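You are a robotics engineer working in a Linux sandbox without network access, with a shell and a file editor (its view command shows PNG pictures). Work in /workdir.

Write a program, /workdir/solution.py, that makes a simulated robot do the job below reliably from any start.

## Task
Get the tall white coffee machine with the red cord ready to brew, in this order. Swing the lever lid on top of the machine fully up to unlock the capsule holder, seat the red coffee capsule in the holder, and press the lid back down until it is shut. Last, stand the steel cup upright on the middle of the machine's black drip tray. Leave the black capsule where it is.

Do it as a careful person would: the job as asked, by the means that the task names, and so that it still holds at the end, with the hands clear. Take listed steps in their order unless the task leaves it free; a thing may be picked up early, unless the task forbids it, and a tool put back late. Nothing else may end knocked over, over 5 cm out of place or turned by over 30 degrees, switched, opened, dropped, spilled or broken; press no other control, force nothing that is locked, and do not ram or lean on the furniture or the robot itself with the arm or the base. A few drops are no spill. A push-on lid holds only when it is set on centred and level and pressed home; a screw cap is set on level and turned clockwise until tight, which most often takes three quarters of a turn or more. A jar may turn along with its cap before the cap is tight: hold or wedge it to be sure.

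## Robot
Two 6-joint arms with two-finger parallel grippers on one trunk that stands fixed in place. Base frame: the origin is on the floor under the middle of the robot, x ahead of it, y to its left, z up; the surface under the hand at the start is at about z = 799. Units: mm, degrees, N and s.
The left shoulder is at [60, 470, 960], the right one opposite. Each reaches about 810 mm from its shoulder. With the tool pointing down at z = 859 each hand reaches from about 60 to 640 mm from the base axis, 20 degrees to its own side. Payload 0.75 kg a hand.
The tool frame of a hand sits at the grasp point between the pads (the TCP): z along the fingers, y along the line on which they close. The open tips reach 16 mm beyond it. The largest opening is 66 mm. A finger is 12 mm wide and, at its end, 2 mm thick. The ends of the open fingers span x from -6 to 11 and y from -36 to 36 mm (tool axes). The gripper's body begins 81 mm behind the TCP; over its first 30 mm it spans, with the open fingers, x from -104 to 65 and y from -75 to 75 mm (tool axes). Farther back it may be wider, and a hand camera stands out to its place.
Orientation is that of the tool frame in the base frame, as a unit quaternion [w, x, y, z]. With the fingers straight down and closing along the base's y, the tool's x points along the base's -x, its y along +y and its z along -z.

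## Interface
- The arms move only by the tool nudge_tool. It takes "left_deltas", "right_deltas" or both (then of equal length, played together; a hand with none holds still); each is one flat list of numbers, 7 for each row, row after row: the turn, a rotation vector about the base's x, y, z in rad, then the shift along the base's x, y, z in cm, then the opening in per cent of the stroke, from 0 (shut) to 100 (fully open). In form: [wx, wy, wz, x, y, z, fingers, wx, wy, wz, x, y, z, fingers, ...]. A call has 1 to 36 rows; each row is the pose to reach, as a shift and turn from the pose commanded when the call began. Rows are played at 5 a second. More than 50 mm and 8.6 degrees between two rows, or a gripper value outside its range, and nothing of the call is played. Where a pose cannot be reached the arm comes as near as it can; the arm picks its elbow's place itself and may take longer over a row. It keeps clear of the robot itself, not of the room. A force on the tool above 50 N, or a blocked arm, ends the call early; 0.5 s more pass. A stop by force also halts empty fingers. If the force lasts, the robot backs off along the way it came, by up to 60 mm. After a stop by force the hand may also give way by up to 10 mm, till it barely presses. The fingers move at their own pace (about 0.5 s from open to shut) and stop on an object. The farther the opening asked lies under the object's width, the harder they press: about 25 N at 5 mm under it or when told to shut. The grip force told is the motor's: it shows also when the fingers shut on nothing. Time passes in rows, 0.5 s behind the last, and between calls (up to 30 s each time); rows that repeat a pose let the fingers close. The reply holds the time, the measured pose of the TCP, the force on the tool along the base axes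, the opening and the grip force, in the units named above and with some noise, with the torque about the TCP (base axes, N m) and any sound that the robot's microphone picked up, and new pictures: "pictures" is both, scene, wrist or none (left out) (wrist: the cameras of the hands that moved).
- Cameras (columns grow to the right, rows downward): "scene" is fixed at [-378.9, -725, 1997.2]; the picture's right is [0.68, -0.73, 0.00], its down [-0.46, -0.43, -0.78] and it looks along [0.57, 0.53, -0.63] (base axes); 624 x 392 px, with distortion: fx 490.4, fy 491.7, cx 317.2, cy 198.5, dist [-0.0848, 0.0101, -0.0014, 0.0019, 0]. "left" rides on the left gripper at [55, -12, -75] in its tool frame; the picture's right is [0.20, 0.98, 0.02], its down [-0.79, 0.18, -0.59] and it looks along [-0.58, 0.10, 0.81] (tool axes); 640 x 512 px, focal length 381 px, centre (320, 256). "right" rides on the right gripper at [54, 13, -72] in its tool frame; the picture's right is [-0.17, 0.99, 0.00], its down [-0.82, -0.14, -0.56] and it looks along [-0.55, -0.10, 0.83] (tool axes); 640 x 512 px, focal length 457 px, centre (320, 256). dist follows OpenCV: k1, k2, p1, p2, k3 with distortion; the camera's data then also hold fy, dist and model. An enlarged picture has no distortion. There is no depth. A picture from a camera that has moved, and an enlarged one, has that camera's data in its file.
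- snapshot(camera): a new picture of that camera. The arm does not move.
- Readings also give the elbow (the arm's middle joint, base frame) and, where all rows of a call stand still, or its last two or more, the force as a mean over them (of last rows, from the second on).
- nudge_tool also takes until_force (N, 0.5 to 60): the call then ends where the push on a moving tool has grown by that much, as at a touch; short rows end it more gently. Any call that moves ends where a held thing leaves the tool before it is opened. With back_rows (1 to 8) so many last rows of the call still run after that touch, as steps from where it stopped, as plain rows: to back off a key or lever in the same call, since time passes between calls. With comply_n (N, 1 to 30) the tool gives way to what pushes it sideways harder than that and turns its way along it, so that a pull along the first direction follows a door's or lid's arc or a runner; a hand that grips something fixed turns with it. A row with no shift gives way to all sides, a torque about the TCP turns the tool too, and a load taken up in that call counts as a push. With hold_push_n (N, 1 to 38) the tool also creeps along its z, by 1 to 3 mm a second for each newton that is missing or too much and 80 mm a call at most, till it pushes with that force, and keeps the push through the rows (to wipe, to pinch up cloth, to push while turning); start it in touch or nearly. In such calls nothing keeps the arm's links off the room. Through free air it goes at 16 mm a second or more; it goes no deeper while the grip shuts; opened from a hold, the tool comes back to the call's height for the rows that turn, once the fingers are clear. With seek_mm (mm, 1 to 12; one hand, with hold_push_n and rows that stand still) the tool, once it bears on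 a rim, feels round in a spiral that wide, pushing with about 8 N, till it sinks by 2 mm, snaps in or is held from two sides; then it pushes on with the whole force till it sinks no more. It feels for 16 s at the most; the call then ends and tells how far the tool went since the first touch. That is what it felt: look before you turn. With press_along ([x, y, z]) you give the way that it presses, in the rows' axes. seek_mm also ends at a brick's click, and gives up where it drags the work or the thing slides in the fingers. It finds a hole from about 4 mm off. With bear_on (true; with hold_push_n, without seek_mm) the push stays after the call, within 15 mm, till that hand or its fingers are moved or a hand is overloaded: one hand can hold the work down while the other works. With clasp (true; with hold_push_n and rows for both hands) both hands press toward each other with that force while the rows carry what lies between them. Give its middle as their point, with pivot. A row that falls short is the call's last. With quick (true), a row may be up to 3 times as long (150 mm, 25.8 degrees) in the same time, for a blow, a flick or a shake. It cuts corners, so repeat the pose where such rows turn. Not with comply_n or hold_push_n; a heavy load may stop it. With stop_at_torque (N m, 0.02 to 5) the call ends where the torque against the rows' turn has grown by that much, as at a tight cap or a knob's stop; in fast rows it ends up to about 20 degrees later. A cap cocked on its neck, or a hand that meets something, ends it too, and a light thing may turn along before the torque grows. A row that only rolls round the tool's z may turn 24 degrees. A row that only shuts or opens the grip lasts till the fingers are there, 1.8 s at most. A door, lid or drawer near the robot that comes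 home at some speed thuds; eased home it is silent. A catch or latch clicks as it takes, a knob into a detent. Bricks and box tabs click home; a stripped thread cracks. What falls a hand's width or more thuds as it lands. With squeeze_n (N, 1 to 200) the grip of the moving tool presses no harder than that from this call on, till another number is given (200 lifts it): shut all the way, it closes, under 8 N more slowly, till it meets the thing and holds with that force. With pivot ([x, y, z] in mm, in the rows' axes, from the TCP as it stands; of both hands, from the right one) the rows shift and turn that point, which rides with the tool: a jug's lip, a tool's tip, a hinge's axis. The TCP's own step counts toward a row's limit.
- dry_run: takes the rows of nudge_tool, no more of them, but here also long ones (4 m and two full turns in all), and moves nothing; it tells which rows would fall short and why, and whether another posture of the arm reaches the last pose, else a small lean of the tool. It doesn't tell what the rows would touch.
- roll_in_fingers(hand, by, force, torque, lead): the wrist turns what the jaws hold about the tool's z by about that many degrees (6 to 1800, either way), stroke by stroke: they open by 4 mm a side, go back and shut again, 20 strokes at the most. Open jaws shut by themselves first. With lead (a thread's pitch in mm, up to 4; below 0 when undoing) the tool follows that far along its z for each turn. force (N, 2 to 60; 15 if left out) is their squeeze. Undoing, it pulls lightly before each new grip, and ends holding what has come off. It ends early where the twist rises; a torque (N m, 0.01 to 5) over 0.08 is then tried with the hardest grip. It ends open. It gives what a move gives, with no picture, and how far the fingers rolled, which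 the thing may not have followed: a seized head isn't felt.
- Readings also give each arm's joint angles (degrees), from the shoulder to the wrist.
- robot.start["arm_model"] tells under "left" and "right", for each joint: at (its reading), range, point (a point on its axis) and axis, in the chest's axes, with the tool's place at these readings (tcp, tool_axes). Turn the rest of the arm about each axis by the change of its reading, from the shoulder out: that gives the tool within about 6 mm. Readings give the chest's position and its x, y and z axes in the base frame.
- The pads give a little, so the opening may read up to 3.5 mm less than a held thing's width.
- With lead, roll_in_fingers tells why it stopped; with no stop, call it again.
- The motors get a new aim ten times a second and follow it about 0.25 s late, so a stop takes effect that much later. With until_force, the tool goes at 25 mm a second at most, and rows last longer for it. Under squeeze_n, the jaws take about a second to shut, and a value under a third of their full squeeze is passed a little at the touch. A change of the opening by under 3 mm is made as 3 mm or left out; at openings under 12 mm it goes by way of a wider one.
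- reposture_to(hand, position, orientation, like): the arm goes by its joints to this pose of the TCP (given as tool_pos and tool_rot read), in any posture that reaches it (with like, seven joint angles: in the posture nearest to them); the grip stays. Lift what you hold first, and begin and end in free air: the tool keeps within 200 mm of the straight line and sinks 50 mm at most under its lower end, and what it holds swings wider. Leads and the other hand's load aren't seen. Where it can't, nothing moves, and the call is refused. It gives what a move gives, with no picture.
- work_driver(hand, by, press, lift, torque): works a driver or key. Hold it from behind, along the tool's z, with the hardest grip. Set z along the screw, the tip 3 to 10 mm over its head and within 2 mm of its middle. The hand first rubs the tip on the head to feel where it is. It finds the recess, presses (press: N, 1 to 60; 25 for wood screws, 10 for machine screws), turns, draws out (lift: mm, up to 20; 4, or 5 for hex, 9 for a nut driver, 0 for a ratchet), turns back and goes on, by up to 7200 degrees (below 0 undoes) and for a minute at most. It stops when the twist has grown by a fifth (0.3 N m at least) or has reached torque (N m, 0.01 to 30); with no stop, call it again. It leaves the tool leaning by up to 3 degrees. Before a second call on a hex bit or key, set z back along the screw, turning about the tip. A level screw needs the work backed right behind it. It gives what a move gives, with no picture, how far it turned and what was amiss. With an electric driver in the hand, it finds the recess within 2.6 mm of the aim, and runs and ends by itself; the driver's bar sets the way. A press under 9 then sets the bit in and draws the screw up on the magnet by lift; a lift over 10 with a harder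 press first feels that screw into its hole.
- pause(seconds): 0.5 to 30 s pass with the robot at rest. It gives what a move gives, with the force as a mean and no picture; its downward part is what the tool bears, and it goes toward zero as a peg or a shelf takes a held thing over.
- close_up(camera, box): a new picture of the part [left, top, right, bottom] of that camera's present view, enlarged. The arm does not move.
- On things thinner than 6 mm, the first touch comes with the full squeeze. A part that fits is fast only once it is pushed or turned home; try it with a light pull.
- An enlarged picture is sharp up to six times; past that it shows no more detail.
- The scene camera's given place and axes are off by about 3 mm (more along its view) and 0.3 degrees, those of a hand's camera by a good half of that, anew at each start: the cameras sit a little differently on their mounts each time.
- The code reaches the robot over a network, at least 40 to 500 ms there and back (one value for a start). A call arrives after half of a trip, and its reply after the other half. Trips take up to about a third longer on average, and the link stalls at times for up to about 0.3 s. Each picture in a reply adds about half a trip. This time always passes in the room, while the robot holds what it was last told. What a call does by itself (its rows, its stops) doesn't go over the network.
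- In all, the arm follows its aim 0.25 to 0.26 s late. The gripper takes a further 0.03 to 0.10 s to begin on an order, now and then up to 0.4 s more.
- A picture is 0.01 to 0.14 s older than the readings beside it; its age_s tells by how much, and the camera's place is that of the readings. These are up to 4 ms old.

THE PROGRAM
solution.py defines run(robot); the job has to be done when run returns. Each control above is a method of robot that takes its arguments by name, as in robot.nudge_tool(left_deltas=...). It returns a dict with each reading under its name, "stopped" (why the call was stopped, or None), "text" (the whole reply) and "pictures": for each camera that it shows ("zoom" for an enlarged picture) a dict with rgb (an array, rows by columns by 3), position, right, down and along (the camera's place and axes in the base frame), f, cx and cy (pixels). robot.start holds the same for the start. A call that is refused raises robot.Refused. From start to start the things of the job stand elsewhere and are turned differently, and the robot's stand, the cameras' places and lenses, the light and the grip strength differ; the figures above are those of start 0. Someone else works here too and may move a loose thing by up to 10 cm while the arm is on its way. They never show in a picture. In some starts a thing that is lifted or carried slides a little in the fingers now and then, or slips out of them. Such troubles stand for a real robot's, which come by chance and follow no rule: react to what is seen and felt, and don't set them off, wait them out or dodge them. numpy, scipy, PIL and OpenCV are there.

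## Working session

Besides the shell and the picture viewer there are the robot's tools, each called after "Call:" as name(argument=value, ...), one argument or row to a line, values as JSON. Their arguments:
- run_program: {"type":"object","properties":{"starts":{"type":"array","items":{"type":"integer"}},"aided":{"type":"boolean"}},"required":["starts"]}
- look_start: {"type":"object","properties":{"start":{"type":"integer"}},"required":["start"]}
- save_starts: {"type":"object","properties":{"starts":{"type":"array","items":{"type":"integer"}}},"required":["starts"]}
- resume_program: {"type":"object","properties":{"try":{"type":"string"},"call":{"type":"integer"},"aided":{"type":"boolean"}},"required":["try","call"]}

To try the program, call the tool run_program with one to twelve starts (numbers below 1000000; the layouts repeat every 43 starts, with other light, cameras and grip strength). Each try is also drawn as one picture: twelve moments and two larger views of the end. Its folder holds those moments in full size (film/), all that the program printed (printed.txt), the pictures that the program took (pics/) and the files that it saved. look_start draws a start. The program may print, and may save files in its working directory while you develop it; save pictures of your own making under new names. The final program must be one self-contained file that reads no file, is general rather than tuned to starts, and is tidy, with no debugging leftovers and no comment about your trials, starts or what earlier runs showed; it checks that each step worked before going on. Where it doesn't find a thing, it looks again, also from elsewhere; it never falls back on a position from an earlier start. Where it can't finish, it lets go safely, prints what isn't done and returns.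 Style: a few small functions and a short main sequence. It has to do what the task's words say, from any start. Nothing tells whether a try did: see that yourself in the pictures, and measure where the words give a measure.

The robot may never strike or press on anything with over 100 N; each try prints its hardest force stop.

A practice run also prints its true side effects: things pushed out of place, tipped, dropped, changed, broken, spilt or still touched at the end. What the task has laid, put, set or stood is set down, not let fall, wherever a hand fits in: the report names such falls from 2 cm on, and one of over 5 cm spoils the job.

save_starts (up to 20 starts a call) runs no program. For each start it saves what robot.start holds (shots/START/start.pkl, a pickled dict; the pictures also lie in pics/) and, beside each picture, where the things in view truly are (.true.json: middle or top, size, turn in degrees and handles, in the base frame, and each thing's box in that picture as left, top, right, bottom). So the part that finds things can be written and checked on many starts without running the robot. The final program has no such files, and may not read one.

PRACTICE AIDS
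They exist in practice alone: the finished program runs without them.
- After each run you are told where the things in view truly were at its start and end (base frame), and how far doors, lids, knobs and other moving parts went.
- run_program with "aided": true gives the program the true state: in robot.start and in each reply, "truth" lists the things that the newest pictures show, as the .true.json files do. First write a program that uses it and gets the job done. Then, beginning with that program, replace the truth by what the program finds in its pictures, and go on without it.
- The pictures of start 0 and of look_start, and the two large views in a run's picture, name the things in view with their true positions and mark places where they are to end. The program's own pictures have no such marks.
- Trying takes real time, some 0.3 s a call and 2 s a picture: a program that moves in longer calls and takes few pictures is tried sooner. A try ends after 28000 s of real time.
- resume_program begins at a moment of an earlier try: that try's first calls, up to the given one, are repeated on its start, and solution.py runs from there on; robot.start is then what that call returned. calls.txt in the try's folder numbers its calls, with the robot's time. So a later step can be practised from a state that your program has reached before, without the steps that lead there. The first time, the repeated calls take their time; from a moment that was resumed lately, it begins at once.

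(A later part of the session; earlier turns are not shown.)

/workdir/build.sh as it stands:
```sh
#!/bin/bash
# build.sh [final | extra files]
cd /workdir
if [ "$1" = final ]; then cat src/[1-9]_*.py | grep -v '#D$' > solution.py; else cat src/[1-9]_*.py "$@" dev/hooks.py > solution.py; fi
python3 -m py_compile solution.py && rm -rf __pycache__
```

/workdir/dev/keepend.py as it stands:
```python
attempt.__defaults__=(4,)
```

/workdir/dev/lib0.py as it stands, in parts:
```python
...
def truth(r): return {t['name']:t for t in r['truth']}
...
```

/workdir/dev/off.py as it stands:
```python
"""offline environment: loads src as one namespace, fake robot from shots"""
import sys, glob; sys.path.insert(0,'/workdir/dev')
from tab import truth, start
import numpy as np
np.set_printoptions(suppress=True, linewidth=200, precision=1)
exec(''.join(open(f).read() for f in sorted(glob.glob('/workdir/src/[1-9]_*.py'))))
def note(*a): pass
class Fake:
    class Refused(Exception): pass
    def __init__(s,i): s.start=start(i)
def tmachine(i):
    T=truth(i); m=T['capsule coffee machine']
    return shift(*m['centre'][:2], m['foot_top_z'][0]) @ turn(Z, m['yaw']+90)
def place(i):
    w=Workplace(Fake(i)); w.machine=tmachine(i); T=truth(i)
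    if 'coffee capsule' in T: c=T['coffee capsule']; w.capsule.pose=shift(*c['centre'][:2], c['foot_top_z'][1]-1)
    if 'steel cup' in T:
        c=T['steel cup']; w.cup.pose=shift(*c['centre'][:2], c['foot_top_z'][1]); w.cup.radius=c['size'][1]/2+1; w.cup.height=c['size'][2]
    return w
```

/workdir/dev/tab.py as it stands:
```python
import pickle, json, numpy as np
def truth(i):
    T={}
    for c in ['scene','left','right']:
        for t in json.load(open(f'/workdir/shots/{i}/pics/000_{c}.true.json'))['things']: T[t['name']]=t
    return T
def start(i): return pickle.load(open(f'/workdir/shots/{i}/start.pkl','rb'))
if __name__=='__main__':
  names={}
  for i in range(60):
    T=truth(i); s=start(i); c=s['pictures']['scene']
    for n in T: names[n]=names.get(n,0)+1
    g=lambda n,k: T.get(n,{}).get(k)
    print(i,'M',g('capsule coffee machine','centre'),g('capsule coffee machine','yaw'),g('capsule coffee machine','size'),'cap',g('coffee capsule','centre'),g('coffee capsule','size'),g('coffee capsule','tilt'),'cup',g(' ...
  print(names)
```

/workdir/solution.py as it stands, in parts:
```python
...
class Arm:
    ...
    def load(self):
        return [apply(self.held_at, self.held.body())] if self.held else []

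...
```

```bash
cd /workdir && for d in runs/041_*; do echo -n "${d#runs/} "; grep -h -e 'seated' -e 'lid angle' -e 'cup on tray' -e SLIDE $d/log.txt | sed -E 's/^[0-9]+ //; s/cup on tray (\[[^]]*\]).*/\1/; s/SLIDE ([^ ]*).*/S\1/; s/lid angle ([^ ]*).*/L\1/; s/seated \(array\(/c/' | tr '\n' ' '; echo; done; for d in runs/041_*; do grep -h -A2 -m1 'fingers 0 ' $d/log.txt | tail -1; done; grep -h 'travel.* [0-9.]*$' runs/041_*/log.txt | awk '{print $NF}' | sort -n | tail -8 | tr '\n' ' '
```

```text
041_start363 L0.5 L100.5 c[8.6, 1.1, -4.7]), 0)  L101.5 L2.5 L0.0 [-32.9 4.8 87.1] S-12.0 [-25.1 3.7 87 ] S-12.0 [-5 1.1 85.8] 
041_start368 L0.5 L102.5 c[7.6, -2.2, -5.1]), 1)  L102.5 L2.5 L0.0 [-14.5 8.7 84.4] S-9.9 [-9.3 8.6 84.7] S-9.9 [-0.2 4.1 84.5] 
041_start369 L0.5 L102.5 c[5.1, 0.2, -3.8]), 1)  L103.0 L3.0 L0.5 [-27.3 -6 82.3] S5.2 [-17.2 -6.1 81.8] S5.2 [2.4 0.8 80.9] 
041_start370 L0.5 L102.0 c[5.2, -3.1, -5.1]), 1)  L102.0 L2.5 L0.0 [-29.9 16.2 87 ] S-15.9 [-17.7 10.2 86 ] S-15.9 [-0.4 1.1 85.2] 
041_start371 L0.5 L101.0 c[6.9, 3.7, -4.7]), 1)  L102.5 L3.5 L0.0 [-1.7 0.5 74.7] 
041_start372 L0.0 L101.5 c[5.1, -0.5, -4.1]), 1)  L102.0 L2.5 L0.0 [-35.9 -9.2 88.3] S-5.3 [-18 -4.6 88.3] S-5.3 [-3 0.9 89 ] 
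041_start373 L0.5 L102.5 c[6.9, 1.7, -5.2]), 1)  L102.5 L3.5 L0.0 [-29.8 7 77.7] S-14.8 [-17.4 6 77.6] S-14.8 [-0.1 0.2 75.9] 
041_start374 L0.5 L100.5 c[5 , -1 , -4.2]), 1)  L101.5 L3.0 L0.0 [-15.1 0.4 84.3] S-13.1 [-8.8 1.7 84.1] S-13.1 [0.9 2.4 82.8] 
041_start375 L0.5 L102.5 c[8.4, -2.2, -4.7]), 1)  L102.5 L3.5 L0.0 [-27.3 -3.9 76.1] S12.2 [-19.7 -6 75.2] S12.2 [-0.2 0.5 74.5] 
041_start376 L0.5 L102.0 c[7.7, 0.5, -4.6]), 1)  L102.0 L3.0 L0.5 [-22 -0.4 85.6] S-2.8 [-15.9 1.5 85.4] S-2.8 [-0.9 1.5 85.3] 
041_start377 L0.0 L101.0 c[6.5, -2.6, -4.9]), 1)  L102.0 L2.5 L0.0 [-23.2 7.7 85.8] S-1.4 [13.4 1.1 84.4] S88.6 [4 5.3 84.8] 
041_start378 L0.5 L103.0 c[3.2, -0.9, -3.5]), 1)  L103.0 L3.0 L0.0 [-30 7.3 78 ] S-10.5 [-17.5 6.9 78.1] S-10.5 [3 1.8 76.3] 
26   mv r 33 [631.2 -333.2 1283.8] e [-1.1 -0 1.2] q [20 5 74 -42 22 42] F [-16 -4 -7] 0.0
27   mv r 33 [669.9 -229.7 1279.5] e [-2 -0.1 3 ] q [25 20 54 -31 24 31] F [-27 -12 -14] 0.0
26   mv r 33 [487.8 -894 1273.9] e [-1.4 0.1 1.2] q [-52 10 71 59 28 -54] F [-15 18 -10] 0.0
27   mv r 33 [680.2 -257.6 1286 ] e [-2 0.4 1.3] q [22 18 58 -25 20 24] F [-27 -11 -14] 0.0
27   mv r 33 [668.9 -238.6 1289.8] e [-2.1 0.1 2.8] q [30 23 51 -49 30 38] F [-25 -14 -12] 0.0
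26   mv r 33 [643.7 -225.5 1285.8] e [-0.7 0.4 1 ] q [30 20 54 -47 32 45] F [-25 -15 -14] 0.0
26   mv r 33 [705.2 -367.4 1286.4] e [-1.7 -0.6 2.5] q [11 22 49 -22 28 21] F [-32 -6 -17] 0.0
26   mv r 33 [694.9 -306.3 1274.2] e [-2.1 0.6 4.2] q [17 24 50 -24 25 26] F [-29 -8 -13] 0.0
27   mv r 33 [487.8 -867.6 1286.3] e [-0.4 0.6 1.5] q [-51 6 74 47 23 -39] F [-10 12 -8] 0.0
27   mv r 33 [635 -241.8 1280.1] e [-1.2 0.6 1 ] q [26 14 63 -45 30 49] F [-25 -11 -11] 0.0
30   mv r 33 [655.2 -211.5 1279.3] e [-1.1 1.1 1.5] q [33 22 53 -55 33 50] F [-26 -16 -12] 0.0
26   mv r 33 [660.2 -241.6 1280.7] e [-2.4 0.1 1 ] q [24 19 56 -32 28 28] F [-29 -12 -14] 0.0
```

```bash
cd /workdir && ls -t dev | head -8; ls runs/035_start362; ./lg 371 STAND -m | cut -c1-130 | head -12; ./lg 371 VIA -m | tail -32 | head -16 | cut -c1-130; ./lg 377 STAND -m | grep -v correct | cut -c1-130 | sed -n 7,24p
```

```text
pushtest.py
t30.py
t31.py
src_before_sidepush
m1.png
t24.py
t25.py
t23.py
calls.txt
film
film.png
pics
printed.txt
solution.py
== /workdir/runs/041_start371
159 STAND 9 
159 release 
160   fingers 50 50.4
161   mv r 12 [469.9 -235.2 1010.4] e [0.2 0.3 2.1] q [50 5 114 -82 42 98] F [11 10 -3] 50.4
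161 released 
161  travel right [(0, 6)] -2.0
162   mv r 12 [315.4 -322.5 1055.8] e [-0.6 0.1 -1.2] q [41 -20 115 -18 74 30] F [4 5 -3] 66.1
163   mv r 7 [389.8 -266.8 1058.1] e [-0.2 -1.5 0.2] q [41 -3 97 -18 74 30] F [-10 -8 -7] 66.1
165   sight 1.0
165   correct r [0.2 1 -0.4 0 0.8 0.2] -> [-3.5 -0.4 1.1 10.7 -2.2 -1.1 8.3 -14 15.3]
165 cup on tray [-1.7 0.5 74.7] 0.63 
150 hold 6.6 [7.9 -31.1 -11.4] False 
150 VIA 13.5 [60.7 17.4 113.2 -81.6 27.5 95.5]
150  travel right [(0, 0)] -2.0
151   mv r 11 [396.4 -117.7 905.2] e [-1.4 0.3 -0.1] q [61 17 113 -83 28 96] F [5 14 -6] 6.3
152   mv r 13 [453.4 -236.6 979.9] e [0.3 -1.2 0.5] q [52 6 118 -85 42 104] F [9 12 -3] 6.3
154 hold 6.3 [7.9 -31.1 -11.4] False 
155   mv r 9 [512.4 -235.5 973.2] e [-0.8 0.5 -0.4] q [45 14 109 -85 37 99] F [-12 -9 0] 6.3
156   mv r 2 [513.4 -236.4 962.2] e [0.2 -0.3 1 ] q [45 15 109 -88 37 103] F [2 2 7] 4.9
157   mv r 1 [514 -236.2 962.1] e [0.7 -0.2 3.4] q [45 15 109 -88 36 103] F [-3 -1 7] 4.9
158   mv r 1 [514.1 -235.9 961.8] e [0.7 0.2 5.7] q [45 15 110 -89 37 104] F [0 1 9] 4.9
159   mv r 1 [514.1 -235.7 961.5] e [-0.1 0.3 -0.3] q [45 15 110 -90 36 105] F [-1 -1 -3] 4.9
159 PUT 12.1 [0.9 3.2 5.4]
159 STAND 9 
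159 release 
160   fingers 50 50.4
161   mv r 12 [469.9 -235.2 1010.4] e [0.2 0.3 2.1] q [50 5 114 -82 42 98] F [11 10 -3] 50.4
162  travel right [(5, 0)] -2.0
163   mv r 1 [436.2 -217.4 1007.7] e [-0.4 0.6 1 ] q [51 0 119 -72 37 93] F [10 11 -1] 65.9
164   mv r 8 [382.5 -209.7 1063.9] e [-1.3 0.4 1.9] q [48 -2 97 -19 67 44] F [-2 -1 -10] 65.9
166   sight 0.99
166 cup on tray [-23.2 7.7 85.8] 0.6 
166 SLIDE -1.4 30.0 36 [-23.8 5.4 0 ] [-12.7 2.9 0 ]
166  travel right [(0, 0)] -4.8
167   mv r 11 [408.2 -225.2 923.1] e [-1.4 0.7 1.3] q [56 9 133 -104 42 135] F [3 3 6] 35.5
168   mv r 8 [456.6 -221.1 894.1] e [-0.7 1.3 -0.3] q [49 18 127 -114 39 141] F [-10 -9 5] 35.5
169   mv r 9 [477.1 -226.3 894.8] e [0 0.6 0.5] q [46 19 124 -116 37 140] F [-10 -9 4] 35.5
170   mv r 8 [429.2 -230.6 923.1] e [-0.5 -0.1 1.3] q [52 10 131 -108 40 136] F [10 9 -7] 35.5
170  travel right [(0, 0)] -0.18
171   mv r 11 [382.9 -210.1 1063.2] e [-0.9 -0 1.1] q [49 -2 98 -19 66 45] F [0 -1 -10] 65.9
173   sight 0.99
173 cup on tray [13.4 1.1 84.4] 0.35 
173 SLIDE 88.6 20.0 66.0 [13.2 2.4 0 ] [0 0 0]
173  travel right [(0, 6)] -5.5
174   mv r 26 [271.6 -334.3 1071.5] e [-1 0.6 0.8] q [-11 -20 138 62 93 -124] F [12 0 1] 65.9
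```

```bash
cd /workdir && cut -c1-200 runs/035_start362/solution.py | head -20; cat > dev/mkreplay.py <<'EOF'
"""mkreplay.py RUN FROM TO: solution.py that replays calls FROM+1..TO, printing the cup's truth"""
import sys,pickle
run,a,b=sys.argv[1],int(sys.argv[2]),int(sys.argv[3])
calls=pickle.load(open(f'/workdir/runs/{run}/calls.pkl','rb'))
lines=[l.split() for l in open(f'/workdir/runs/{run}/calls.txt') if l[0].isdigit()]
it=iter(calls); out=[]
for l in lines:
    if l[3] in('nudge_tool','pause'):
        c=next(it)
        while c[0]!=l[3]: c=next(it)
        if a<int(l[0])<=b: out.append((int(l[0]),c[0],c[1]))
open('/workdir/solution.py','w').write(f'''CALLS={out!r}
def run(robot):
    for n,name,k in CALLS:
        if name=='nudge_tool': k['pictures']='wrist'
        r=getattr(robot,name)(**k)
        for t in r.get('truth') or []:
            if t['name']=={sys.argv[4] if len(sys.argv)>4 else 'steel cup'!r} and name=='nudge_tool': print(n,r['right_tool_pos'],r['right_finger_gap'],t['centre'],t.get('tilt'),r.get('heard'))
''')
EOF
python3 dev/mkreplay.py 041_start371 147 162; wc solution.py
```

```text
CALLS=[{'right_deltas': [-0.024236463235933176, -0.011524463427424319, -0.020046371969227966, 0.2655587779847622, -0.398725816110516, -0.9483925443767248, 54.54545454545455, -0.07611666914771942, -0.0
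def run(robot):
    for k in CALLS:
        r=robot.nudge_tool(**k,pictures='both')
        print(r['right_tool_pos'],[(t['centre'],t['yaw'],t['tilt']) for t in r['truth'] if t['name']=='steel cup'])
    7   562 10210 solution.py
```

Call:
resume_program(
  try="041_start371",
  call=147,
  aided=true,
)

```text
start 371: the program ran to its end; ended at 300 s after 13 calls; force stops 0; side effects: none; picture: runs/042_start371/film.png
truly, at the start (base frame, mm): capsule lid middle [568.0, -253.0, 1148.0], turned to -0.0 degrees (shut 0.0, open 100.0); coffee capsule middle [374.0, 189.0, 817.0], turned 75.0 degrees; steel cup middle [389.0, 427.0, 841.0], turned -169.0 degrees; coffee machine drip tray top [537.0, -260.0, 871.0], turned -79.0 degrees; humidifier mist dial middle [548.0, 529.0, 846.0], turned to 0.0 degrees (shut 0.0, open 120.0); television power key middle [653.0, -641.0, 1069.0], slid to -0.0 (shut 0.0, open 2.0); humidifier tank middle [629.0, 588.0, 959.0], turned -87.0 degrees; capsule coffee machine middle [613.0, -245.0, 966.0], turned -79.0 degrees
truly, at the end (base frame, mm): capsule lid middle [568.0, -253.0, 1148.0], turned to -0.0 degrees (shut 0.0, open 100.0); steel cup middle [526.0, -270.0, 908.0], turned 172.0 degrees; coffee machine drip tray top [537.0, -260.0, 871.0], turned -79.0 degrees; long coffee key middle [501.0, -285.0, 1047.0], slid to -0.0 (shut 0.0, open 2.0); espresso key middle [494.0, -250.0, 1047.0], slid to -0.0 (shut 0.0, open 2.0); capsule coffee machine middle [613.0, -245.0, 966.0], turned -79.0 degrees; long spoon middle [246.0, 829.0, 806.0], turned -177.0 degrees; humidifier mist dial middle [548.0, 529.0, 846.0], turned to 0.0 degrees (shut 0.0, open 120.0); coffee machine tank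 middle [711.0, -226.0, 944.0], turned -79.0 degrees; toaster browning dial middle [372.0, 835.0, 842.0], turned to 100.0 degrees (shut 0.0, open 250.0)
truly, parts that move: capsule lid turns from 0 (shut) to 100 (open) degrees: -0 at the start, -0 to 100 on the way, -0 at the end; humidifier mist dial turns from 0 (shut) to 120 (open) degrees: 0 at the start, 0 to 0 on the way, 0 at the end; television power key slides from 0 (shut) to 2 (open) mm: -0 at the start, -0 to -0 on the way, -0 at the end; toaster browning dial turns from 0 (shut) to 250 (open) degrees: 100 at the start, 100 to 100 on the way, 100 at the end; long counter near door turns from 0 (shut) to 100 (open) degrees: 0 at the start, 0 to 0 on the way, 0 at the end; long counter far door turns from 0 (shut) to 100 (open) degrees: 0 at the start, 0 to 0 on the way, 0 at the end; espresso key slides from 0 (shut) to 2 (open) mm: -0 at the start, -0 to -0 on the way, -0 at the end; long coffee key slides from 0 (shut) to 2 (open) mm: -0 at the start, -0 to -0 on the way, -0 at the end
148 [394.2, 39.5, 905.6] 6.6 [407.0, -12.0, 863.0] 4 None
151 [383.3, -78.3, 907.7] 6.3 [404.0, -123.0, 854.0] 19 None
152 [447.8, -195.3, 991.1] 6.3 [460.0, -251.0, 929.0] 25 None
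155 [506.4, -193.3, 982.7] 6.3 [519.0, -249.0, 923.0] 25 None
156 [507.0, -193.8, 970.6] 5.6 [521.0, -256.0, 915.0] 23 None
157 [506.7, -193.6, 969.1] 4.9 [520.0, -257.0, 915.0] 23 None
158 [507.3, -192.1, 968.6] 4.9 [522.0, -256.0, 915.0] 23 None
159 [507.6, -191.6, 968.7] 4.9 [522.0, -256.0, 916.0] 23 None
160 [508.2, -191.5, 969.5] 50.4 [526.0, -270.0, 908.0] 0 None
161 [463.8, -196.4, 1021.4] 50.4 [526.0, -270.0, 908.0] 0 None
162 [318.7, -321.2, 1051.9] 66.1 [526.0, -270.0, 908.0] 0 None
```

```bash
cd /workdir && for d in runs/02[0-8]_*; do sq=$(grep -m1 "shows_in_hand = 5\|opening, squeeze.* = [45]" $d/solution.py | sed 's/.*= //'); echo -n "${d#runs/} [$sq] "; sed -n '/PICK right steel/,$p' $d/log.txt | grep -e hold -e STAND | sed -E 's/^[0-9]+ hold ([0-9.]+).* t=([0-9]+) .*/\1:\2/; s/^[0-9]+ STAND ([0-9]+) c=[^t]*t=([0-9]+).*/S\1:\2/' | cut -c1-12 | tr '\n' ' '; echo; done 2>/dev/null | grep ':' | sed 's/_start/ /; s/, (.*\]/]/' | paste - - | column -t -s$'\t'
```

```text
bash: column: command not found
```

```bash
cd /workdir && for d in runs/01[5-9]_* runs/02[0-8]_*; do sq=$(grep -m1 "opening, squeeze.* = [45]" $d/solution.py | sed 's/.*= //'); echo -n "${d#runs/} [$sq] "; sed -n '/PICK right steel/,$p' $d/log.txt | grep -e hold -e STAND | sed -E 's/^[0-9]+ hold ([0-9.]+).* t=([0-9]+) .*/\1:\2/; s/^[0-9]+ STAND ([0-9]+) c=[^t]*t=([0-9]+).*/S\1:\2/' | cut -c1-12 | tr '\n' ' '; echo; done 2>/dev/null | grep ':' | sed 's/_start/ /; s/, (.*\]/]/' | paste - -
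```

```text
017 21 [50, 200] 5.3:2 3.8:17 110 STAND -0 	017 3 [50, 200] 4.3:3 3.2:19 159 STAND -0 
020 0 [50, 12] 6.0:7 6.0:16 203 STAND -8 	021 10 [50, 12] 4.9:3 4.9:13 137 STAND -0 
021 17 [50, 12] 5.1:1 3.4:17 161 STAND -3 	021 21 [50, 12] 5.8:2 5.2:16 115 STAND -0 
021 29 [50, 12] 5.5:3 5.5:13 189 STAND -3 	021 3 [50, 12] 5.4:2 5.4:11 179 STAND -3 
021 37 [50, 12] 4.8:1 4.8:10 114 STAND -2 	022 1 [50, 12] 6.7:4 6.7:11 S8:11 
023 13 [50, 12] 5.0:8 5.0:17 S8:19 	023 19 [50, 12] 4.5:15 2.6:21 S7:19 
023 2 [50, 12] 5.0:4 4.8:15 S9:23 	023 20 [50, 12] 6.1:1 4.9:14 S8:15 
023 4 [50, 12] 4.6:3 4.6:11 S8:12 	023 5 [50, 12] 5.8:2 5.8:9 S9:10 
023 6 [50, 12] 10.4:2 10.1:10 S9:11 	024 4 [50, 12] 2.1:5 1.9:9 S8:1 
025 20 [50, 12] 5.5:2 	025 4 [50, 12] 4.2:1 3.7:12 S8:12 
026 19 [50, 12] 5.4:13 5.4:21 S9:21 	026 20 [50, 12] 5.8:2 5.8:10 S8:11 
026 33 [50, 12] 4.7:7 4.7:15 S8:16 	026 34 [50, 12] 4.9:2 4.9:10 S8:10 
026 38 [50, 12] 4.8:2 5.0:1 5.0:10 S9:13 	026 42 [50, 12] 3.5:3 3.5:3 36.7:0 37.0:1 5.7:8 5.7:15 S8:17 
027 136 [50, 12] 6.1:2 6.0:10 S9:11 	027 137 [50, 12] 8.0:0 8.0:10 S9:11 
027 138 [50, 12] 6.1:7 6.1:15 S9:16 	027 140 [50, 12] 8.2:2 7.1:13 S9:14 
027 141 [50, 12] 8.0:4 8.0:12 S9:15 	027 145 [50, 12] 5.4:3 5.4:12 S9:13 
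027 147 [50, 12] 4.3:10 4.3:19 S9:19 	027 151 [50, 12] 5.4:1 4.8:14 S9:15 
027 153 [50, 12] 5.2:4 5.2:2 5.2:10 S9:11 	027 154 [50, 12] 6.4:5 6.2:12 S8:12 
027 155 [50, 12] 6.1:5 6.1:13 S9:13 	027 156 [50, 12] 7.9:1 7.6:10 S9:11 
028 14 [50, 12] 5.6:3 5.4:12 S9:13 	028 28 [50, 12] 4.7:7 4.7:15 S8:16 
028 30 [50, 12] 9.0:1 8.5:13 S9:13 	028 31 [50, 12] 6.3:5 6.1:12 S8:13 
028 32 [50, 12] 5.0:3 5.0:12 S8:13 	028 35 [50, 12] 8.3:1 8.0:9 S8:9 
028 36 [50, 12] 4.7:4 4.3:15 S9:16 	028 39 [50, 12] 6.2:5 6.2:13 S8:15 
028 40 [50, 12] 5.3:2 5.1:11 S9:11 	
```

```bash
cd /workdir && ls -d runs/*_start41 runs/*_start84 runs/*_start127 2>/dev/null; diff dev/5_job_with_drag.py dev/src_before_sidepush/5_job.py | grep '^<' | sed -n '/def drag/,/^< def [^d]/p' | head -50; grep -v -e travel -e ' sight' runs/031_start41/log.txt | sed -n '/inspect/,$p' | cut -c1-170 | head -30; cd dev; python3 -c "
from off import *
for i in (41,84,127,170,213):
    T=truth(i); c=T['steel cup']; print(i,c['centre'],c['size'],np.hypot(c['centre'][0]-60,c['centre'][1]+470))
print(start(41)['arm_model']['right']['range'])
"
```

```text
runs/023_start41
runs/030_start41
runs/031_start41
26 inspect steel cup [823.4 -185.1 882.6] (array([822.7, -181.9, 886 ]), np.float64(1.0)) c=[828 -182 837] t=0 a=26
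26   correct r [-0 0 -3.4 0.9 -0.5 0 ] -> [0.7 0.6 0.4 -1.8 -2 -0.7 -12.8 -0.2 17.7]
26 pinch 27 [19.8 71.6 29.1 1.7 10.4 0.9] [19.8 43.2 75.4 1.5 6.4 1 ]
27   mv r 10 [679.2 -232.1 900.2] e [-2.1 1.2 6.8] q [20 42 77 3 5 -1] F [21 8 -4] 65.7
28   mv r 17 [781.5 -196.2 887.5] e [-1.1 -1.1 3.5] q [20 70 32 1 8 1] F [-26 -8 4] 65.7
28 tips c=[828 -182 837] t=0 a=28
31   fingers 0 0.0
31 tips 0.0 c=[835 -180 840] t=8 a=31
34   mv r 17 [679.8 -235.2 898.3] e [-1.4 -2.2 4.8] q [20 42 77 1 5 1] F [20 6 -8] 0.0
34 drawn 0.0 c=[829 -182 837] t=0 a=34
35   fingers 66.0 65.9
36   mv r 8 [640 -247.8 925.8] e [-2.2 -0.7 4.4] q [20 32 89 -4 2 6] F [18 7 -5] 65.9
40 spot steel cup [823.9 -184.7 882.6] stretch% 100.2
40 PICK right steel cup -13.4 0.0 45.0
41   mv r 12 [713 -188.8 953.1] e [-3.5 2.2 3.6] q [23 54 37 -1 44 4] F [-32 -14 -4] 50.0
43 inspect steel cup [823.9 -184.7 882.6] (array([824 , -180.5, 886.1]), np.float64(0.5)) c=[829 -182 837] t=0 a=43
43   correct r [0 -0 -3.5 0.4 -0.3 0 ] -> [0.7 0.6 0.3 -1.8 -2 -0.7 -13 -0.2 17.4]
44   mv r 8 [728.8 -181.5 908.8] e [-2.9 1.6 2.3] q [23 64 26 -1 45 4] F [-17 -7 2] 50.0
45   mv r 7 [730 -182.3 908.3] e [-1.7 0.8 1.8] q [23 64 25 0 45 4] F [1 1 4] 50.0
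46   mv r 7 [729.4 -183.7 907.5] e [-2.3 -0.5 1 ] q [23 64 26 -1 45 4] F [-9 -3 -3] 50.0
48 inspect steel cup [823.9 -179.9 886.1] False c=[846 -103 837] t=0 a=48
48 TROUBLE the steel cup does not stand where it was expected
49   mv r 25 [180.3 -472.6 1012.1] e [-3 2.1 3.4] q [1 -64 147 0 76 0] F [7 3 6] 50.0
50   mv r 12 [316.8 -657.4 1067 ] e [-2.5 1.3 3.1] q [-37 -21 116 5 62 -8] F [-7 7 -5] 65.9
52   correct r [0.6 0.1 0.4 0.3 0.6 0.1] -> [0.7 0.8 0.4 -1.9 -1.9 -0.8 -11.5 -0.4 19.8]
55 spot steel cup [841.1 -106.7 882.6] stretch% 99.8
55 TROUBLE the right hand cannot get to [712 -134 927]
56   mv r 11 [182 -473.8 1013.8] e [-2.3 1.2 3.5] q [1 -64 147 0 75 1] F [7 -1 6] 65.9
56 END t 278.6
41 [828.0, -182.0, 837.0] [75.0, 71.0, 85.0] 820.224359550483
84 [828.0, -182.0, 837.0] [75.0, 71.0, 85.0] 820.224359550483
127 [828.0, -182.0, 837.0] [75.0, 71.0, 85.0] 820.224359550483
170 [828.0, -182.0, 837.0] [75.0, 71.0, 85.0] 820.224359550483
213 [828.0, -182.0, 837.0] [75.0, 71.0, 85.0] 820.224359550483
[[-175.0, 175.0], [-104.0, 70.0], [0.0, 0.0], [2.0, 178.0], [-175.0, 175.0], [-105.0, 126.0], [-175.0, 175.0]]
```

```bash
cd /workdir && ./build.sh dev/keepend.py
```

```text
(no output)
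```

Call:
run_program(
  starts=[379,380,381,382,383,384,386,387,388,389,390,391],
)

```text
start 379: the program ran to its end; ended at 313 s after 183 calls; force stops 0; side effects: none; picture: runs/043_start379/film.png
truly, at the start (base frame, mm): capsule lid middle [524.0, -280.0, 1151.0], turned to -0.0 degrees (shut 0.0, open 100.0); coffee capsule middle [389.0, 188.0, 821.0], turned -132.0 degrees; steel cup middle [457.0, 304.0, 849.0], turned 53.0 degrees; coffee machine drip tray top [492.0, -282.0, 874.0], turned -87.0 degrees; long coffee key middle [453.0, -302.0, 1050.0], slid to -0.0 (shut 0.0, open 2.0); espresso key middle [451.0, -266.0, 1050.0], slid to -0.0 (shut 0.0, open 2.0); television power key middle [555.0, -675.0, 1072.0], slid to -0.0 (shut 0.0, open 2.0); capsule coffee machine middle [569.0, -278.0, 970.0], turned -87.0 degrees; humidifier mist dial middle [610.0, 498.0, 849.0], turned to 0.0 degrees (shut 0.0, open 120.0)
truly, at the end (base frame, mm): capsule lid middle [524.0, -280.0, 1151.0], turned to -0.0 degrees (shut 0.0, open 100.0); coffee capsule middle [524.0, -280.0, 1126.0], turned 171.0 degrees; steel cup middle [488.0, -279.0, 916.0], turned 53.0 degrees; long coffee key middle [453.0, -302.0, 1050.0], slid to -0.0 (shut 0.0, open 2.0); espresso key middle [451.0, -266.0, 1050.0], slid to -0.0 (shut 0.0, open 2.0); long spoon middle [351.0, 837.0, 809.0], turned 175.0 degrees; capsule coffee machine middle [569.0, -278.0, 970.0], turned -87.0 degrees; television power key middle [555.0, -675.0, 1072.0], slid to -0.0 (shut 0.0, open 2.0); humidifier mist dial middle [610.0, 498.0, 849.0], turned to 0.0 degrees (shut 0.0, open 120.0)
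truly, parts that move: capsule lid turns from 0 (shut) to 100 (open) degrees: -0 at the start, -0 to 100 on the way, -0 at the end; long coffee key slides from 0 (shut) to 2 (open) mm: -0 at the start, -0 to -0 on the way, -0 at the end; espresso key slides from 0 (shut) to 2 (open) mm: -0 at the start, -0 to -0 on the way, -0 at the end; television power key slides from 0 (shut) to 2 (open) mm: -0 at the start, -0 to -0 on the way, -0 at the end; humidifier mist dial turns from 0 (shut) to 120 (open) degrees: 0 at the start, 0 to 0 on the way, 0 at the end; long counter near door turns from 0 (shut) to 100 (open) degrees: 0 at the start, 0 to 0 on the way, 0 at the end; long counter far door turns from 0 (shut) to 100 (open) degrees: 0 at the start, 0 to 0 on the way, 0 at the end
The machine is ready to brew.

start 380: the program ran to its end; ended at 325 s after 201 calls; force stops 0; side effects: none; picture: runs/043_start380/film.png
truly, at the start (base frame, mm): capsule lid middle [554.0, -324.0, 1145.0], turned to -0.0 degrees (shut 0.0, open 100.0); coffee capsule middle [520.0, 159.0, 815.0], turned 38.0 degrees; steel cup middle [376.0, 328.0, 842.0], turned 13.0 degrees; coffee machine drip tray top [523.0, -326.0, 868.0], turned -86.0 degrees; capsule coffee machine middle [600.0, -321.0, 963.0], turned -86.0 degrees; television power key middle [592.0, -719.0, 1066.0], slid to -0.0 (shut 0.0, open 2.0)
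truly, at the end (base frame, mm): capsule lid middle [554.0, -323.0, 1145.0], turned to -0.0 degrees (shut 0.0, open 100.0); steel cup middle [522.0, -322.0, 909.0], turned -23.0 degrees; coffee machine drip tray top [523.0, -325.0, 868.0], turned -86.0 degrees; capsule coffee machine middle [599.0, -320.0, 963.0], turned -86.0 degrees
truly, parts that move: capsule lid turns from 0 (shut) to 100 (open) degrees: -0 at the start, -0 to 100 on the way, -0 at the end; television power key slides from 0 (shut) to 2 (open) mm: -0 at the start, -0 to -0 on the way, -0 at the end; long coffee key slides from 0 (shut) to 2 (open) mm: -0 at the start, -0 to -0 on the way, -0 at the end; espresso key slides from 0 (shut) to 2 (open) mm: -0 at the start, -0 to -0 on the way, -0 at the end; humidifier mist dial turns from 0 (shut) to 120 (open) degrees: 0 at the start, 0 to 0 on the way, 0 at the end
Trying to stand the cup on the tray: the steel cup does not stand where it was expected
The machine is ready to brew.

start 381: the program ran to its end; ended at 232 s after 137 calls; force stops 0; side effects: none; picture: runs/043_start381/film.png
truly, at the start (base frame, mm): capsule lid middle [428.0, -799.0, 1148.0], turned to -0.0 degrees (shut 0.0, open 100.0); coffee capsule middle [673.0, -399.0, 818.0], turned -174.0 degrees; capsule holder top [424.0, -797.0, 1109.0], turned -124.0 degrees; steel cup middle [645.0, -252.0, 842.0], turned 175.0 degrees; coffee machine drip tray top [402.0, -782.0, 871.0], turned -124.0 degrees; long coffee key middle [358.0, -774.0, 1047.0], slid to -0.0 (shut 0.0, open 2.0); espresso key middle [378.0, -744.0, 1047.0], slid to -0.0 (shut 0.0, open 2.0); capsule coffee machine middle [465.0, -825.0, 967.0], turned -124.0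 degrees
truly, at the end (base frame, mm): capsule lid middle [427.0, -799.0, 1148.0], turned to -0.0 degrees (shut 0.0, open 100.0); coffee capsule middle [424.0, -800.0, 1123.0], turned 146.0 degrees; capsule holder top [423.0, -797.0, 1109.0], turned -124.0 degrees; steel cup middle [402.0, -782.0, 909.0], turned 110.0 degrees; coffee machine drip tray top [401.0, -782.0, 871.0], turned -124.0 degrees; capsule coffee machine middle [465.0, -825.0, 967.0], turned -124.0 degrees
truly, parts that move: capsule lid turns from 0 (shut) to 100 (open) degrees: -0 at the start, -0 to 100 on the way, -0 at the end; long coffee key slides from 0 (shut) to 2 (open) mm: -0 at the start, -0 to -0 on the way, -0 at the end; espresso key slides from 0 (shut) to 2 (open) mm: -0 at the start, -0 to -0 on the way, -0 at the end; humidifier mist dial turns from 0 (shut) to 120 (open) degrees: 0 at the start, 0 to 0 on the way, 0 at the end; long counter near door turns from 0 (shut) to 100 (open) degrees: 0 at the start, 0 to 0 on the way, 0 at the end
The machine is ready to brew.

start 382: the program ran to its end; ended at 369 s after 191 calls; force stops 0; side effects: none; picture: runs/043_start382/film.png
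truly, at the start (base frame, mm): capsule lid middle [561.0, -318.0, 1147.0], turned to -0.0 degrees (shut 0.0, open 100.0); coffee capsule middle [351.0, 194.0, 816.0], turned 169.0 degrees; capsule holder top [556.0, -319.0, 1107.0], turned -85.0 degrees; steel cup middle [530.0, 205.0, 843.0], turned -86.0 degrees; coffee machine drip tray top [529.0, -322.0, 869.0], turned -85.0 degrees; capsule coffee machine middle [606.0, -315.0, 965.0], turned -85.0 degrees; television power key middle [606.0, -712.0, 1068.0], slid to -0.0 (shut 0.0, open 2.0); humidifier mist dial middle [621.0, 462.0, 844.0], turned to 0.0 degrees (shut 0.0, open 120.0)
truly, at the end (base frame, mm): capsule lid middle [561.0, -318.0, 1147.0], turned to -0.0 degrees (shut 0.0, open 100.0); capsule holder top [556.0, -319.0, 1107.0], turned -85.0 degrees; steel cup middle [531.0, -321.0, 910.0], turned -99.0 degrees; coffee machine drip tray top [530.0, -322.0, 869.0], turned -85.0 degrees; capsule coffee machine middle [606.0, -315.0, 965.0], turned -85.0 degrees
truly, parts that move: capsule lid turns from 0 (shut) to 100 (open) degrees: -0 at the start, -0 to 100 on the way, -0 at the end; television power key slides from 0 (shut) to 2 (open) mm: -0 at the start, -0 to -0 on the way, -0 at the end; humidifier mist dial turns from 0 (shut) to 120 (open) degrees: 0 at the start, 0 to 0 on the way, 0 at the end; espresso key slides from 0 (shut) to 2 (open) mm: -0 at the start, -0 to -0 on the way, -0 at the end; long coffee key slides from 0 (shut) to 2 (open) mm: -0 at the start, -0 to -0 on the way, -0 at the end
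The machine is ready to brew.

start 383: the program ran to its end; ended at 287 s after 129 calls; force stops 0; side effects: none; picture: runs/043_start383/film.png
truly, at the start (base frame, mm): capsule lid middle [439.0, -768.0, 1147.0], turned to -0.0 degrees (shut 0.0, open 100.0); coffee capsule middle [599.0, -292.0, 816.0], turned -4.0 degrees; steel cup middle [724.0, -196.0, 840.0], turned -177.0 degrees; coffee machine drip tray top [412.0, -753.0, 870.0], turned -120.0 degrees; long coffee key middle [368.0, -748.0, 1046.0], slid to -0.0 (shut 0.0, open 2.0); espresso key middle [386.0, -717.0, 1046.0], slid to -0.0 (shut 0.0, open 2.0); capsule coffee machine middle [478.0, -791.0, 965.0], turned -120.0 degrees
truly, at the end (base frame, mm): capsule lid middle [439.0, -768.0, 1147.0], turned to -0.0 degrees (shut 0.0, open 100.0); coffee capsule middle [438.0, -769.0, 1121.0], turned -84.0 degrees; steel cup middle [414.0, -752.0, 907.0], turned 149.0 degrees; espresso key middle [386.0, -716.0, 1046.0], slid to -0.0 (shut 0.0, open 2.0); long coffee key middle [368.0, -748.0, 1046.0], slid to -0.0 (shut 0.0, open 2.0); capsule coffee machine middle [478.0, -791.0, 965.0], turned -120.0 degrees
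truly, parts that move: capsule lid turns from 0 (shut) to 100 (open) degrees: -0 at the start, -0 to 100 on the way, -0 at the end; long coffee key slides from 0 (shut) to 2 (open) mm: -0 at the start, -0 to -0 on the way, -0 at the end; espresso key slides from 0 (shut) to 2 (open) mm: -0 at the start, -0 to -0 on the way, -0 at the end; humidifier mist dial turns from 0 (shut) to 120 (open) degrees: 0 at the start, 0 to 0 on the way, 0 at the end; long counter near door turns from 0 (shut) to 100 (open) degrees: 0 at the start, 0 to 0 on the way, 0 at the end; long counter far door turns from 0 (shut) to 100 (open) degrees: 0 at the start, 0 to 0 on the way, 0 at the end
The machine is ready to brew.

start 384: the program ran to its end; ended at 369 s after 182 calls; force stops 0; side effects: none; picture: runs/043_start384/film.png
truly, at the start (base frame, mm): capsule lid middle [568.0, -333.0, 1146.0], turned to -0.0 degrees (shut 0.0, open 100.0); coffee capsule middle [361.0, 174.0, 816.0], turned -37.0 degrees; steel cup middle [448.0, 388.0, 842.0], turned -152.0 degrees; coffee machine drip tray top [537.0, -336.0, 869.0], turned -85.0 degrees; capsule coffee machine middle [613.0, -330.0, 964.0], turned -85.0 degrees; long spoon middle [361.0, 778.0, 804.0], turned 177.0 degrees
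truly, at the end (base frame, mm): capsule lid middle [568.0, -332.0, 1146.0], turned to -0.0 degrees (shut 0.0, open 100.0); coffee capsule middle [567.0, -334.0, 1121.0], turned -77.0 degrees; steel cup middle [534.0, -334.0, 909.0], turned 171.0 degrees; long coffee key middle [498.0, -357.0, 1045.0], slid to -0.0 (shut 0.0, open 2.0); capsule coffee machine middle [613.0, -329.0, 964.0], turned -85.0 degrees
truly, parts that move: capsule lid turns from 0 (shut) to 100 (open) degrees: -0 at the start, -0 to 100 on the way, -0 at the end; long coffee key slides from 0 (shut) to 2 (open) mm: -0 at the start, -0 to -0 on the way, -0 at the end; espresso key slides from 0 (shut) to 2 (open) mm: -0 at the start, -0 to -0 on the way, -0 at the end; humidifier mist dial turns from 0 (shut) to 120 (open) degrees: 0 at the start, 0 to 0 on the way, 0 at the end; long counter near door turns from 0 (shut) to 100 (open) degrees: 0 at the start, 0 to 0 on the way, 0 at the end
The machine is ready to brew.

start 386: the program ran to its end; ended at 265 s after 151 calls; force stops 0; side effects: none; picture: runs/043_start386/film.png
truly, at the start (base frame, mm): capsule lid middle [425.0, -787.0, 1138.0], turned to -0.0 degrees (shut 0.0, open 100.0); coffee capsule middle [650.0, -256.0, 808.0], turned -51.0 degrees; steel cup middle [602.0, -325.0, 833.0], turned -152.0 degrees; coffee machine drip tray top [398.0, -771.0, 861.0], turned -123.0 degrees; long coffee key middle [354.0, -764.0, 1037.0], slid to -0.0 (shut 0.0, open 2.0); espresso key middle [374.0, -734.0, 1037.0], slid to -0.0 (shut 0.0, open 2.0); capsule coffee machine middle [463.0, -812.0, 956.0], turned -123.0 degrees
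truly, at the end (base frame, mm): capsule lid middle [425.0, -787.0, 1138.0], turned to -0.0 degrees (shut 0.0, open 100.0); steel cup middle [398.0, -770.0, 900.0], turned 176.0 degrees; coffee machine drip tray top [398.0, -771.0, 861.0], turned -122.0 degrees; capsule coffee machine middle [463.0, -812.0, 956.0], turned -122.0 degrees
truly, parts that move: capsule lid turns from 0 (shut) to 100 (open) degrees: -0 at the start, -0 to 100 on the way, -0 at the end; long coffee key slides from 0 (shut) to 2 (open) mm: -0 at the start, -0 to -0 on the way, -0 at the end; espresso key slides from 0 (shut) to 2 (open) mm: -0 at the start, -0 to -0 on the way, -0 at the end; humidifier mist dial turns from 0 (shut) to 120 (open) degrees: 0 at the start, 0 to 0 on the way, 0 at the end; long counter near door turns from 0 (shut) to 100 (open) degrees: 0 at the start, 0 to 0 on the way, 0 at the end; long counter far door turns from 0 (shut) to 100 (open) degrees: 0 at the start, 0 to 0 on the way, 0 at the end
Trying to seat the red capsule: the steel cup does not stand where it was expected
The machine is ready to brew.

start 387: the program ran to its end; ended at 364 s after 188 calls; force stops 0; side effects: none; picture: runs/043_start387/film.png
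truly, at the start (base frame, mm): capsule lid middle [554.0, -216.0, 1143.0], turned to -0.0 degrees (shut 0.0, open 100.0); coffee capsule middle [471.0, 359.0, 813.0], turned -3.0 degrees; steel cup middle [413.0, 546.0, 839.0], turned 108.0 degrees; coffee machine drip tray top [522.0, -217.0, 866.0], turned -88.0 degrees; long coffee key middle [482.0, -236.0, 1042.0], slid to -0.0 (shut 0.0, open 2.0); television power key middle [575.0, -612.0, 1064.0], slid to -0.0 (shut 0.0, open 2.0); espresso key middle [481.0, -200.0, 1042.0], slid to -0.0 (shut 0.0, open 2.0); capsule coffee machine middle [599.0, -215.0, 962.0], turned -88.0 degrees
truly, at the end (base frame, mm): capsule lid middle [554.0, -215.0, 1143.0], turned to -0.0 degrees (shut 0.0, open 100.0); coffee capsule middle [552.0, -216.0, 1118.0], turned -94.0 degrees; steel cup middle [519.0, -213.0, 906.0], turned 45.0 degrees; coffee machine drip tray top [522.0, -216.0, 866.0], turned -89.0 degrees; long coffee key middle [482.0, -235.0, 1042.0], slid to -0.0 (shut 0.0, open 2.0); espresso key middle [481.0, -199.0, 1042.0], slid to -0.0 (shut 0.0, open 2.0); strapped cable middle [457.0, -780.0, 842.0], turned -166.0 degrees; strapped cable middle [461.0, -782.0, 813.0], turned -111.0 degrees
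truly, parts that move: capsule lid turns from 0 (shut) to 100 (open) degrees: -0 at the start, -0 to 100 on the way, -0 at the end; long coffee key slides from 0 (shut) to 2 (open) mm: -0 at the start, -0 to -0 on the way, -0 at the end; television power key slides from 0 (shut) to 2 (open) mm: -0 at the start, -0 to -0 on the way, -0 at the end; espresso key slides from 0 (shut) to 2 (open) mm: -0 at the start, -0 to -0 on the way, -0 at the end; humidifier mist dial turns from 0 (shut) to 120 (open) degrees: 0 at the start, 0 to 0 on the way, 0 at the end; long counter near door turns from 0 (shut) to 100 (open) degrees: 0 at the start, 0 to 0 on the way, 0 at the end; long counter far door turns from 0 (shut) to 100 (open) degrees: 0 at the start, 0 to 0 on the way, 0 at the end; toaster lever slides from 0 (shut) to 76 (open) mm: -0 at the start, -0 to -0 on the way, -0 at the end
The machine is ready to brew.

start 388: the program ran to its end; ended at 300 s after 162 calls; force stops 0; side effects: none; picture: runs/043_start388/film.png
truly, at the start (base frame, mm): capsule lid middle [544.0, -338.0, 1145.0], turned to -0.0 degrees (shut 0.0, open 100.0); coffee capsule middle [382.0, 125.0, 814.0], turned -39.0 degrees; steel cup middle [459.0, 399.0, 839.0], turned -127.0 degrees; coffee machine drip tray top [512.0, -342.0, 868.0], turned -84.0 degrees; long coffee key middle [474.0, -364.0, 1044.0], slid to -0.0 (shut 0.0, open 2.0); espresso key middle [470.0, -329.0, 1044.0], slid to -0.0 (shut 0.0, open 2.0); capsule coffee machine middle [589.0, -334.0, 963.0], turned -84.0 degrees; humidifier mist dial middle [592.0, 443.0, 843.0], turned to 0.0 degrees (shut 0.0, open 120.0); humidifier tank middle [678.0, 494.0, 956.0], turned -92.0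 degrees; long spoon middle [318.0, 768.0, 803.0], turned 178.0 degrees
truly, at the end (base frame, mm): capsule lid middle [544.0, -338.0, 1145.0], turned to -0.0 degrees (shut 0.0, open 100.0); coffee capsule middle [544.0, -340.0, 1119.0], turned -95.0 degrees; steel cup middle [509.0, -337.0, 906.0], turned -139.0 degrees; coffee machine drip tray top [512.0, -342.0, 868.0], turned -84.0 degrees; long coffee key middle [474.0, -364.0, 1044.0], slid to -0.0 (shut 0.0, open 2.0); espresso key middle [470.0, -328.0, 1044.0], slid to -0.0 (shut 0.0, open 2.0); long spoon middle [318.0, 768.0, 803.0], turned 178.0 degrees; capsule coffee machine middle [589.0, -334.0, 963.0], turned -84.0 degrees; humidifier mist dial middle [592.0, 443.0, 843.0], turned to 0.0 degrees (shut 0.0, open 120.0)
truly, parts that move: capsule lid turns from 0 (shut) to 100 (open) degrees: -0 at the start, -0 to 100 on the way, -0 at the end; long coffee key slides from 0 (shut) to 2 (open) mm: -0 at the start, -0 to -0 on the way, -0 at the end; espresso key slides from 0 (shut) to 2 (open) mm: -0 at the start, -0 to -0 on the way, -0 at the end; humidifier mist dial turns from 0 (shut) to 120 (open) degrees: 0 at the start, 0 to 0 on the way, 0 at the end; toaster browning dial turns from 0 (shut) to 250 (open) degrees: 100 at the start, 100 to 100 on the way, 100 at the end; long counter near door turns from 0 (shut) to 100 (open) degrees: 0 at the start, 0 to 0 on the way, 0 at the end; long counter far door turns from 0 (shut) to 100 (open) degrees: 0 at the start, 0 to 0 on the way, 0 at the end; toaster cancel button slides from 0 (shut) to 2 (open) mm: -0 at the start, -0 to -0 on the way, -0 at the end
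The machine is ready to brew.

start 389: the program ran to its end; ended at 321 s after 188 calls; force stops 0; side effects: none; picture: runs/043_start389/film.png
truly, at the start (base frame, mm): capsule lid middle [564.0, -339.0, 1146.0], turned to -0.0 degrees (shut 0.0, open 100.0); coffee capsule middle [526.0, 182.0, 816.0], turned 125.0 degrees; capsule holder top [559.0, -339.0, 1107.0], turned -87.0 degrees; steel cup middle [484.0, 304.0, 845.0], turned -154.0 degrees; coffee machine drip tray top [532.0, -341.0, 869.0], turned -87.0 degrees; long coffee key middle [493.0, -361.0, 1045.0], slid to -0.0 (shut 0.0, open 2.0); espresso key middle [491.0, -325.0, 1045.0], slid to -0.0 (shut 0.0, open 2.0); capsule coffee machine middle [609.0, -337.0, 964.0], turned -87.0 degrees; long spoon middle [390.0, 778.0, 804.0], turned 175.0 degrees
truly, at the end (base frame, mm): capsule lid middle [563.0, -339.0, 1146.0], turned to -0.0 degrees (shut 0.0, open 100.0); coffee capsule middle [561.0, -344.0, 1121.0], turned 67.0 degrees; steel cup middle [531.0, -339.0, 912.0], turned -171.0 degrees; coffee machine drip tray top [532.0, -341.0, 869.0], turned -87.0 degrees; long coffee key middle [492.0, -361.0, 1045.0], slid to -0.0 (shut 0.0, open 2.0); espresso key middle [491.0, -325.0, 1045.0], slid to -0.0 (shut 0.0, open 2.0); long spoon middle [390.0, 778.0, 804.0], turned 175.0 degrees; capsule coffee machine middle [609.0, -337.0, 964.0], turned -87.0 degrees
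truly, parts that move: capsule lid turns from 0 (shut) to 100 (open) degrees: -0 at the start, -0 to 100 on the way, -0 at the end; long coffee key slides from 0 (shut) to 2 (open) mm: -0 at the start, -0 to -0 on the way, -0 at the end; espresso key slides from 0 (shut) to 2 (open) mm: -0 at the start, -0 to -0 on the way, -0 at the end; humidifier mist dial turns from 0 (shut) to 120 (open) degrees: 0 at the start, 0 to 0 on the way, 0 at the end; long counter near door turns from 0 (shut) to 100 (open) degrees: 0 at the start, 0 to 0 on the way, 0 at the end; long counter far door turns from 0 (shut) to 100 (open) degrees: 0 at the start, 0 to 0 on the way, 0 at the end; toaster browning dial turns from 0 (shut) to 250 (open) degrees: 100 at the start, 100 to 100 on the way, 100 at the end
The machine is ready to brew.

start 390: the program ran to its end; ended at 354 s after 195 calls; force stops 0; side effects: none; picture: runs/043_start390/film.png
truly, at the start (base frame, mm): capsule lid middle [627.0, -384.0, 1143.0], turned to -0.0 degrees (shut 0.0, open 100.0); coffee capsule middle [497.0, 152.0, 813.0], turned 71.0 degrees; steel cup middle [576.0, 285.0, 839.0], turned -118.0 degrees; coffee machine drip tray top [596.0, -386.0, 866.0], turned -88.0 degrees; long coffee key middle [556.0, -405.0, 1042.0], slid to -0.0 (shut 0.0, open 2.0); espresso key middle [555.0, -369.0, 1042.0], slid to -0.0 (shut 0.0, open 2.0); capsule coffee machine middle [673.0, -383.0, 961.0], turned -88.0 degrees
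truly, at the end (base frame, mm): capsule lid middle [627.0, -384.0, 1143.0], turned to -0.0 degrees (shut 0.0, open 100.0); steel cup middle [592.0, -384.0, 906.0], turned -151.0 degrees; coffee machine drip tray top [596.0, -386.0, 866.0], turned -88.0 degrees; long coffee key middle [556.0, -405.0, 1042.0], slid to -0.0 (shut 0.0, open 2.0); espresso key middle [555.0, -369.0, 1042.0], slid to -0.0 (shut 0.0, open 2.0); long spoon middle [476.0, 736.0, 801.0], turned 174.0 degrees
truly, parts that move: capsule lid turns from 0 (shut) to 100 (open) degrees: -0 at the start, -0 to 100 on the way, -0 at the end; long coffee key slides from 0 (shut) to 2 (open) mm: -0 at the start, -0 to -0 on the way, -0 at the end; espresso key slides from 0 (shut) to 2 (open) mm: -0 at the start, -0 to -0 on the way, -0 at the end; humidifier mist dial turns from 0 (shut) to 120 (open) degrees: 0 at the start, 0 to 0 on the way, 0 at the end; toaster lever slides from 0 (shut) to 76 (open) mm: -0 at the start, -0 to -0 on the way, -0 at the end
Trying to stand the cup on the tray: the steel cup does not stand where it was expected
The machine is ready to brew.

start 391: the program ran to its end; ended at 336 s after 188 calls; force stops 0; side effects: none; picture: runs/043_start391/film.png
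truly, at the start (base frame, mm): capsule lid middle [610.0, -375.0, 1145.0], turned to -0.0 degrees (shut 0.0, open 100.0); coffee capsule middle [536.0, 141.0, 815.0], turned -135.0 degrees; capsule holder top [606.0, -375.0, 1106.0], turned -86.0 degrees; steel cup middle [508.0, 275.0, 839.0], turned 0.0 degrees; coffee machine drip tray top [579.0, -377.0, 868.0], turned -86.0 degrees; long coffee key middle [540.0, -398.0, 1044.0], slid to -0.0 (shut 0.0, open 2.0); espresso key middle [537.0, -362.0, 1044.0], slid to -0.0 (shut 0.0, open 2.0); capsule coffee machine middle [656.0, -372.0, 963.0], turned -86.0 degrees; long spoon middle [427.0, 740.0, 803.0], turned 176.0 degrees
truly, at the end (base frame, mm): capsule lid middle [610.0, -374.0, 1145.0], turned to -0.0 degrees (shut 0.0, open 100.0); coffee capsule middle [610.0, -379.0, 1120.0], turned 161.0 degrees; steel cup middle [577.0, -375.0, 906.0], turned -35.0 degrees; coffee machine drip tray top [579.0, -377.0, 868.0], turned -86.0 degrees; long coffee key middle [540.0, -397.0, 1044.0], slid to -0.0 (shut 0.0, open 2.0); espresso key middle [537.0, -361.0, 1044.0], slid to -0.0 (shut 0.0, open 2.0)
truly, parts that move: capsule lid turns from 0 (shut) to 100 (open) degrees: -0 at the start, -0 to 100 on the way, -0 at the end; long coffee key slides from 0 (shut) to 2 (open) mm: -0 at the start, -0 to -0 on the way, -0 at the end; espresso key slides from 0 (shut) to 2 (open) mm: -0 at the start, -0 to -0 on the way, -0 at the end; humidifier mist dial turns from 0 (shut) to 120 (open) degrees: 0 at the start, 0 to 0 on the way, 0 at the end
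The machine is ready to brew.
```

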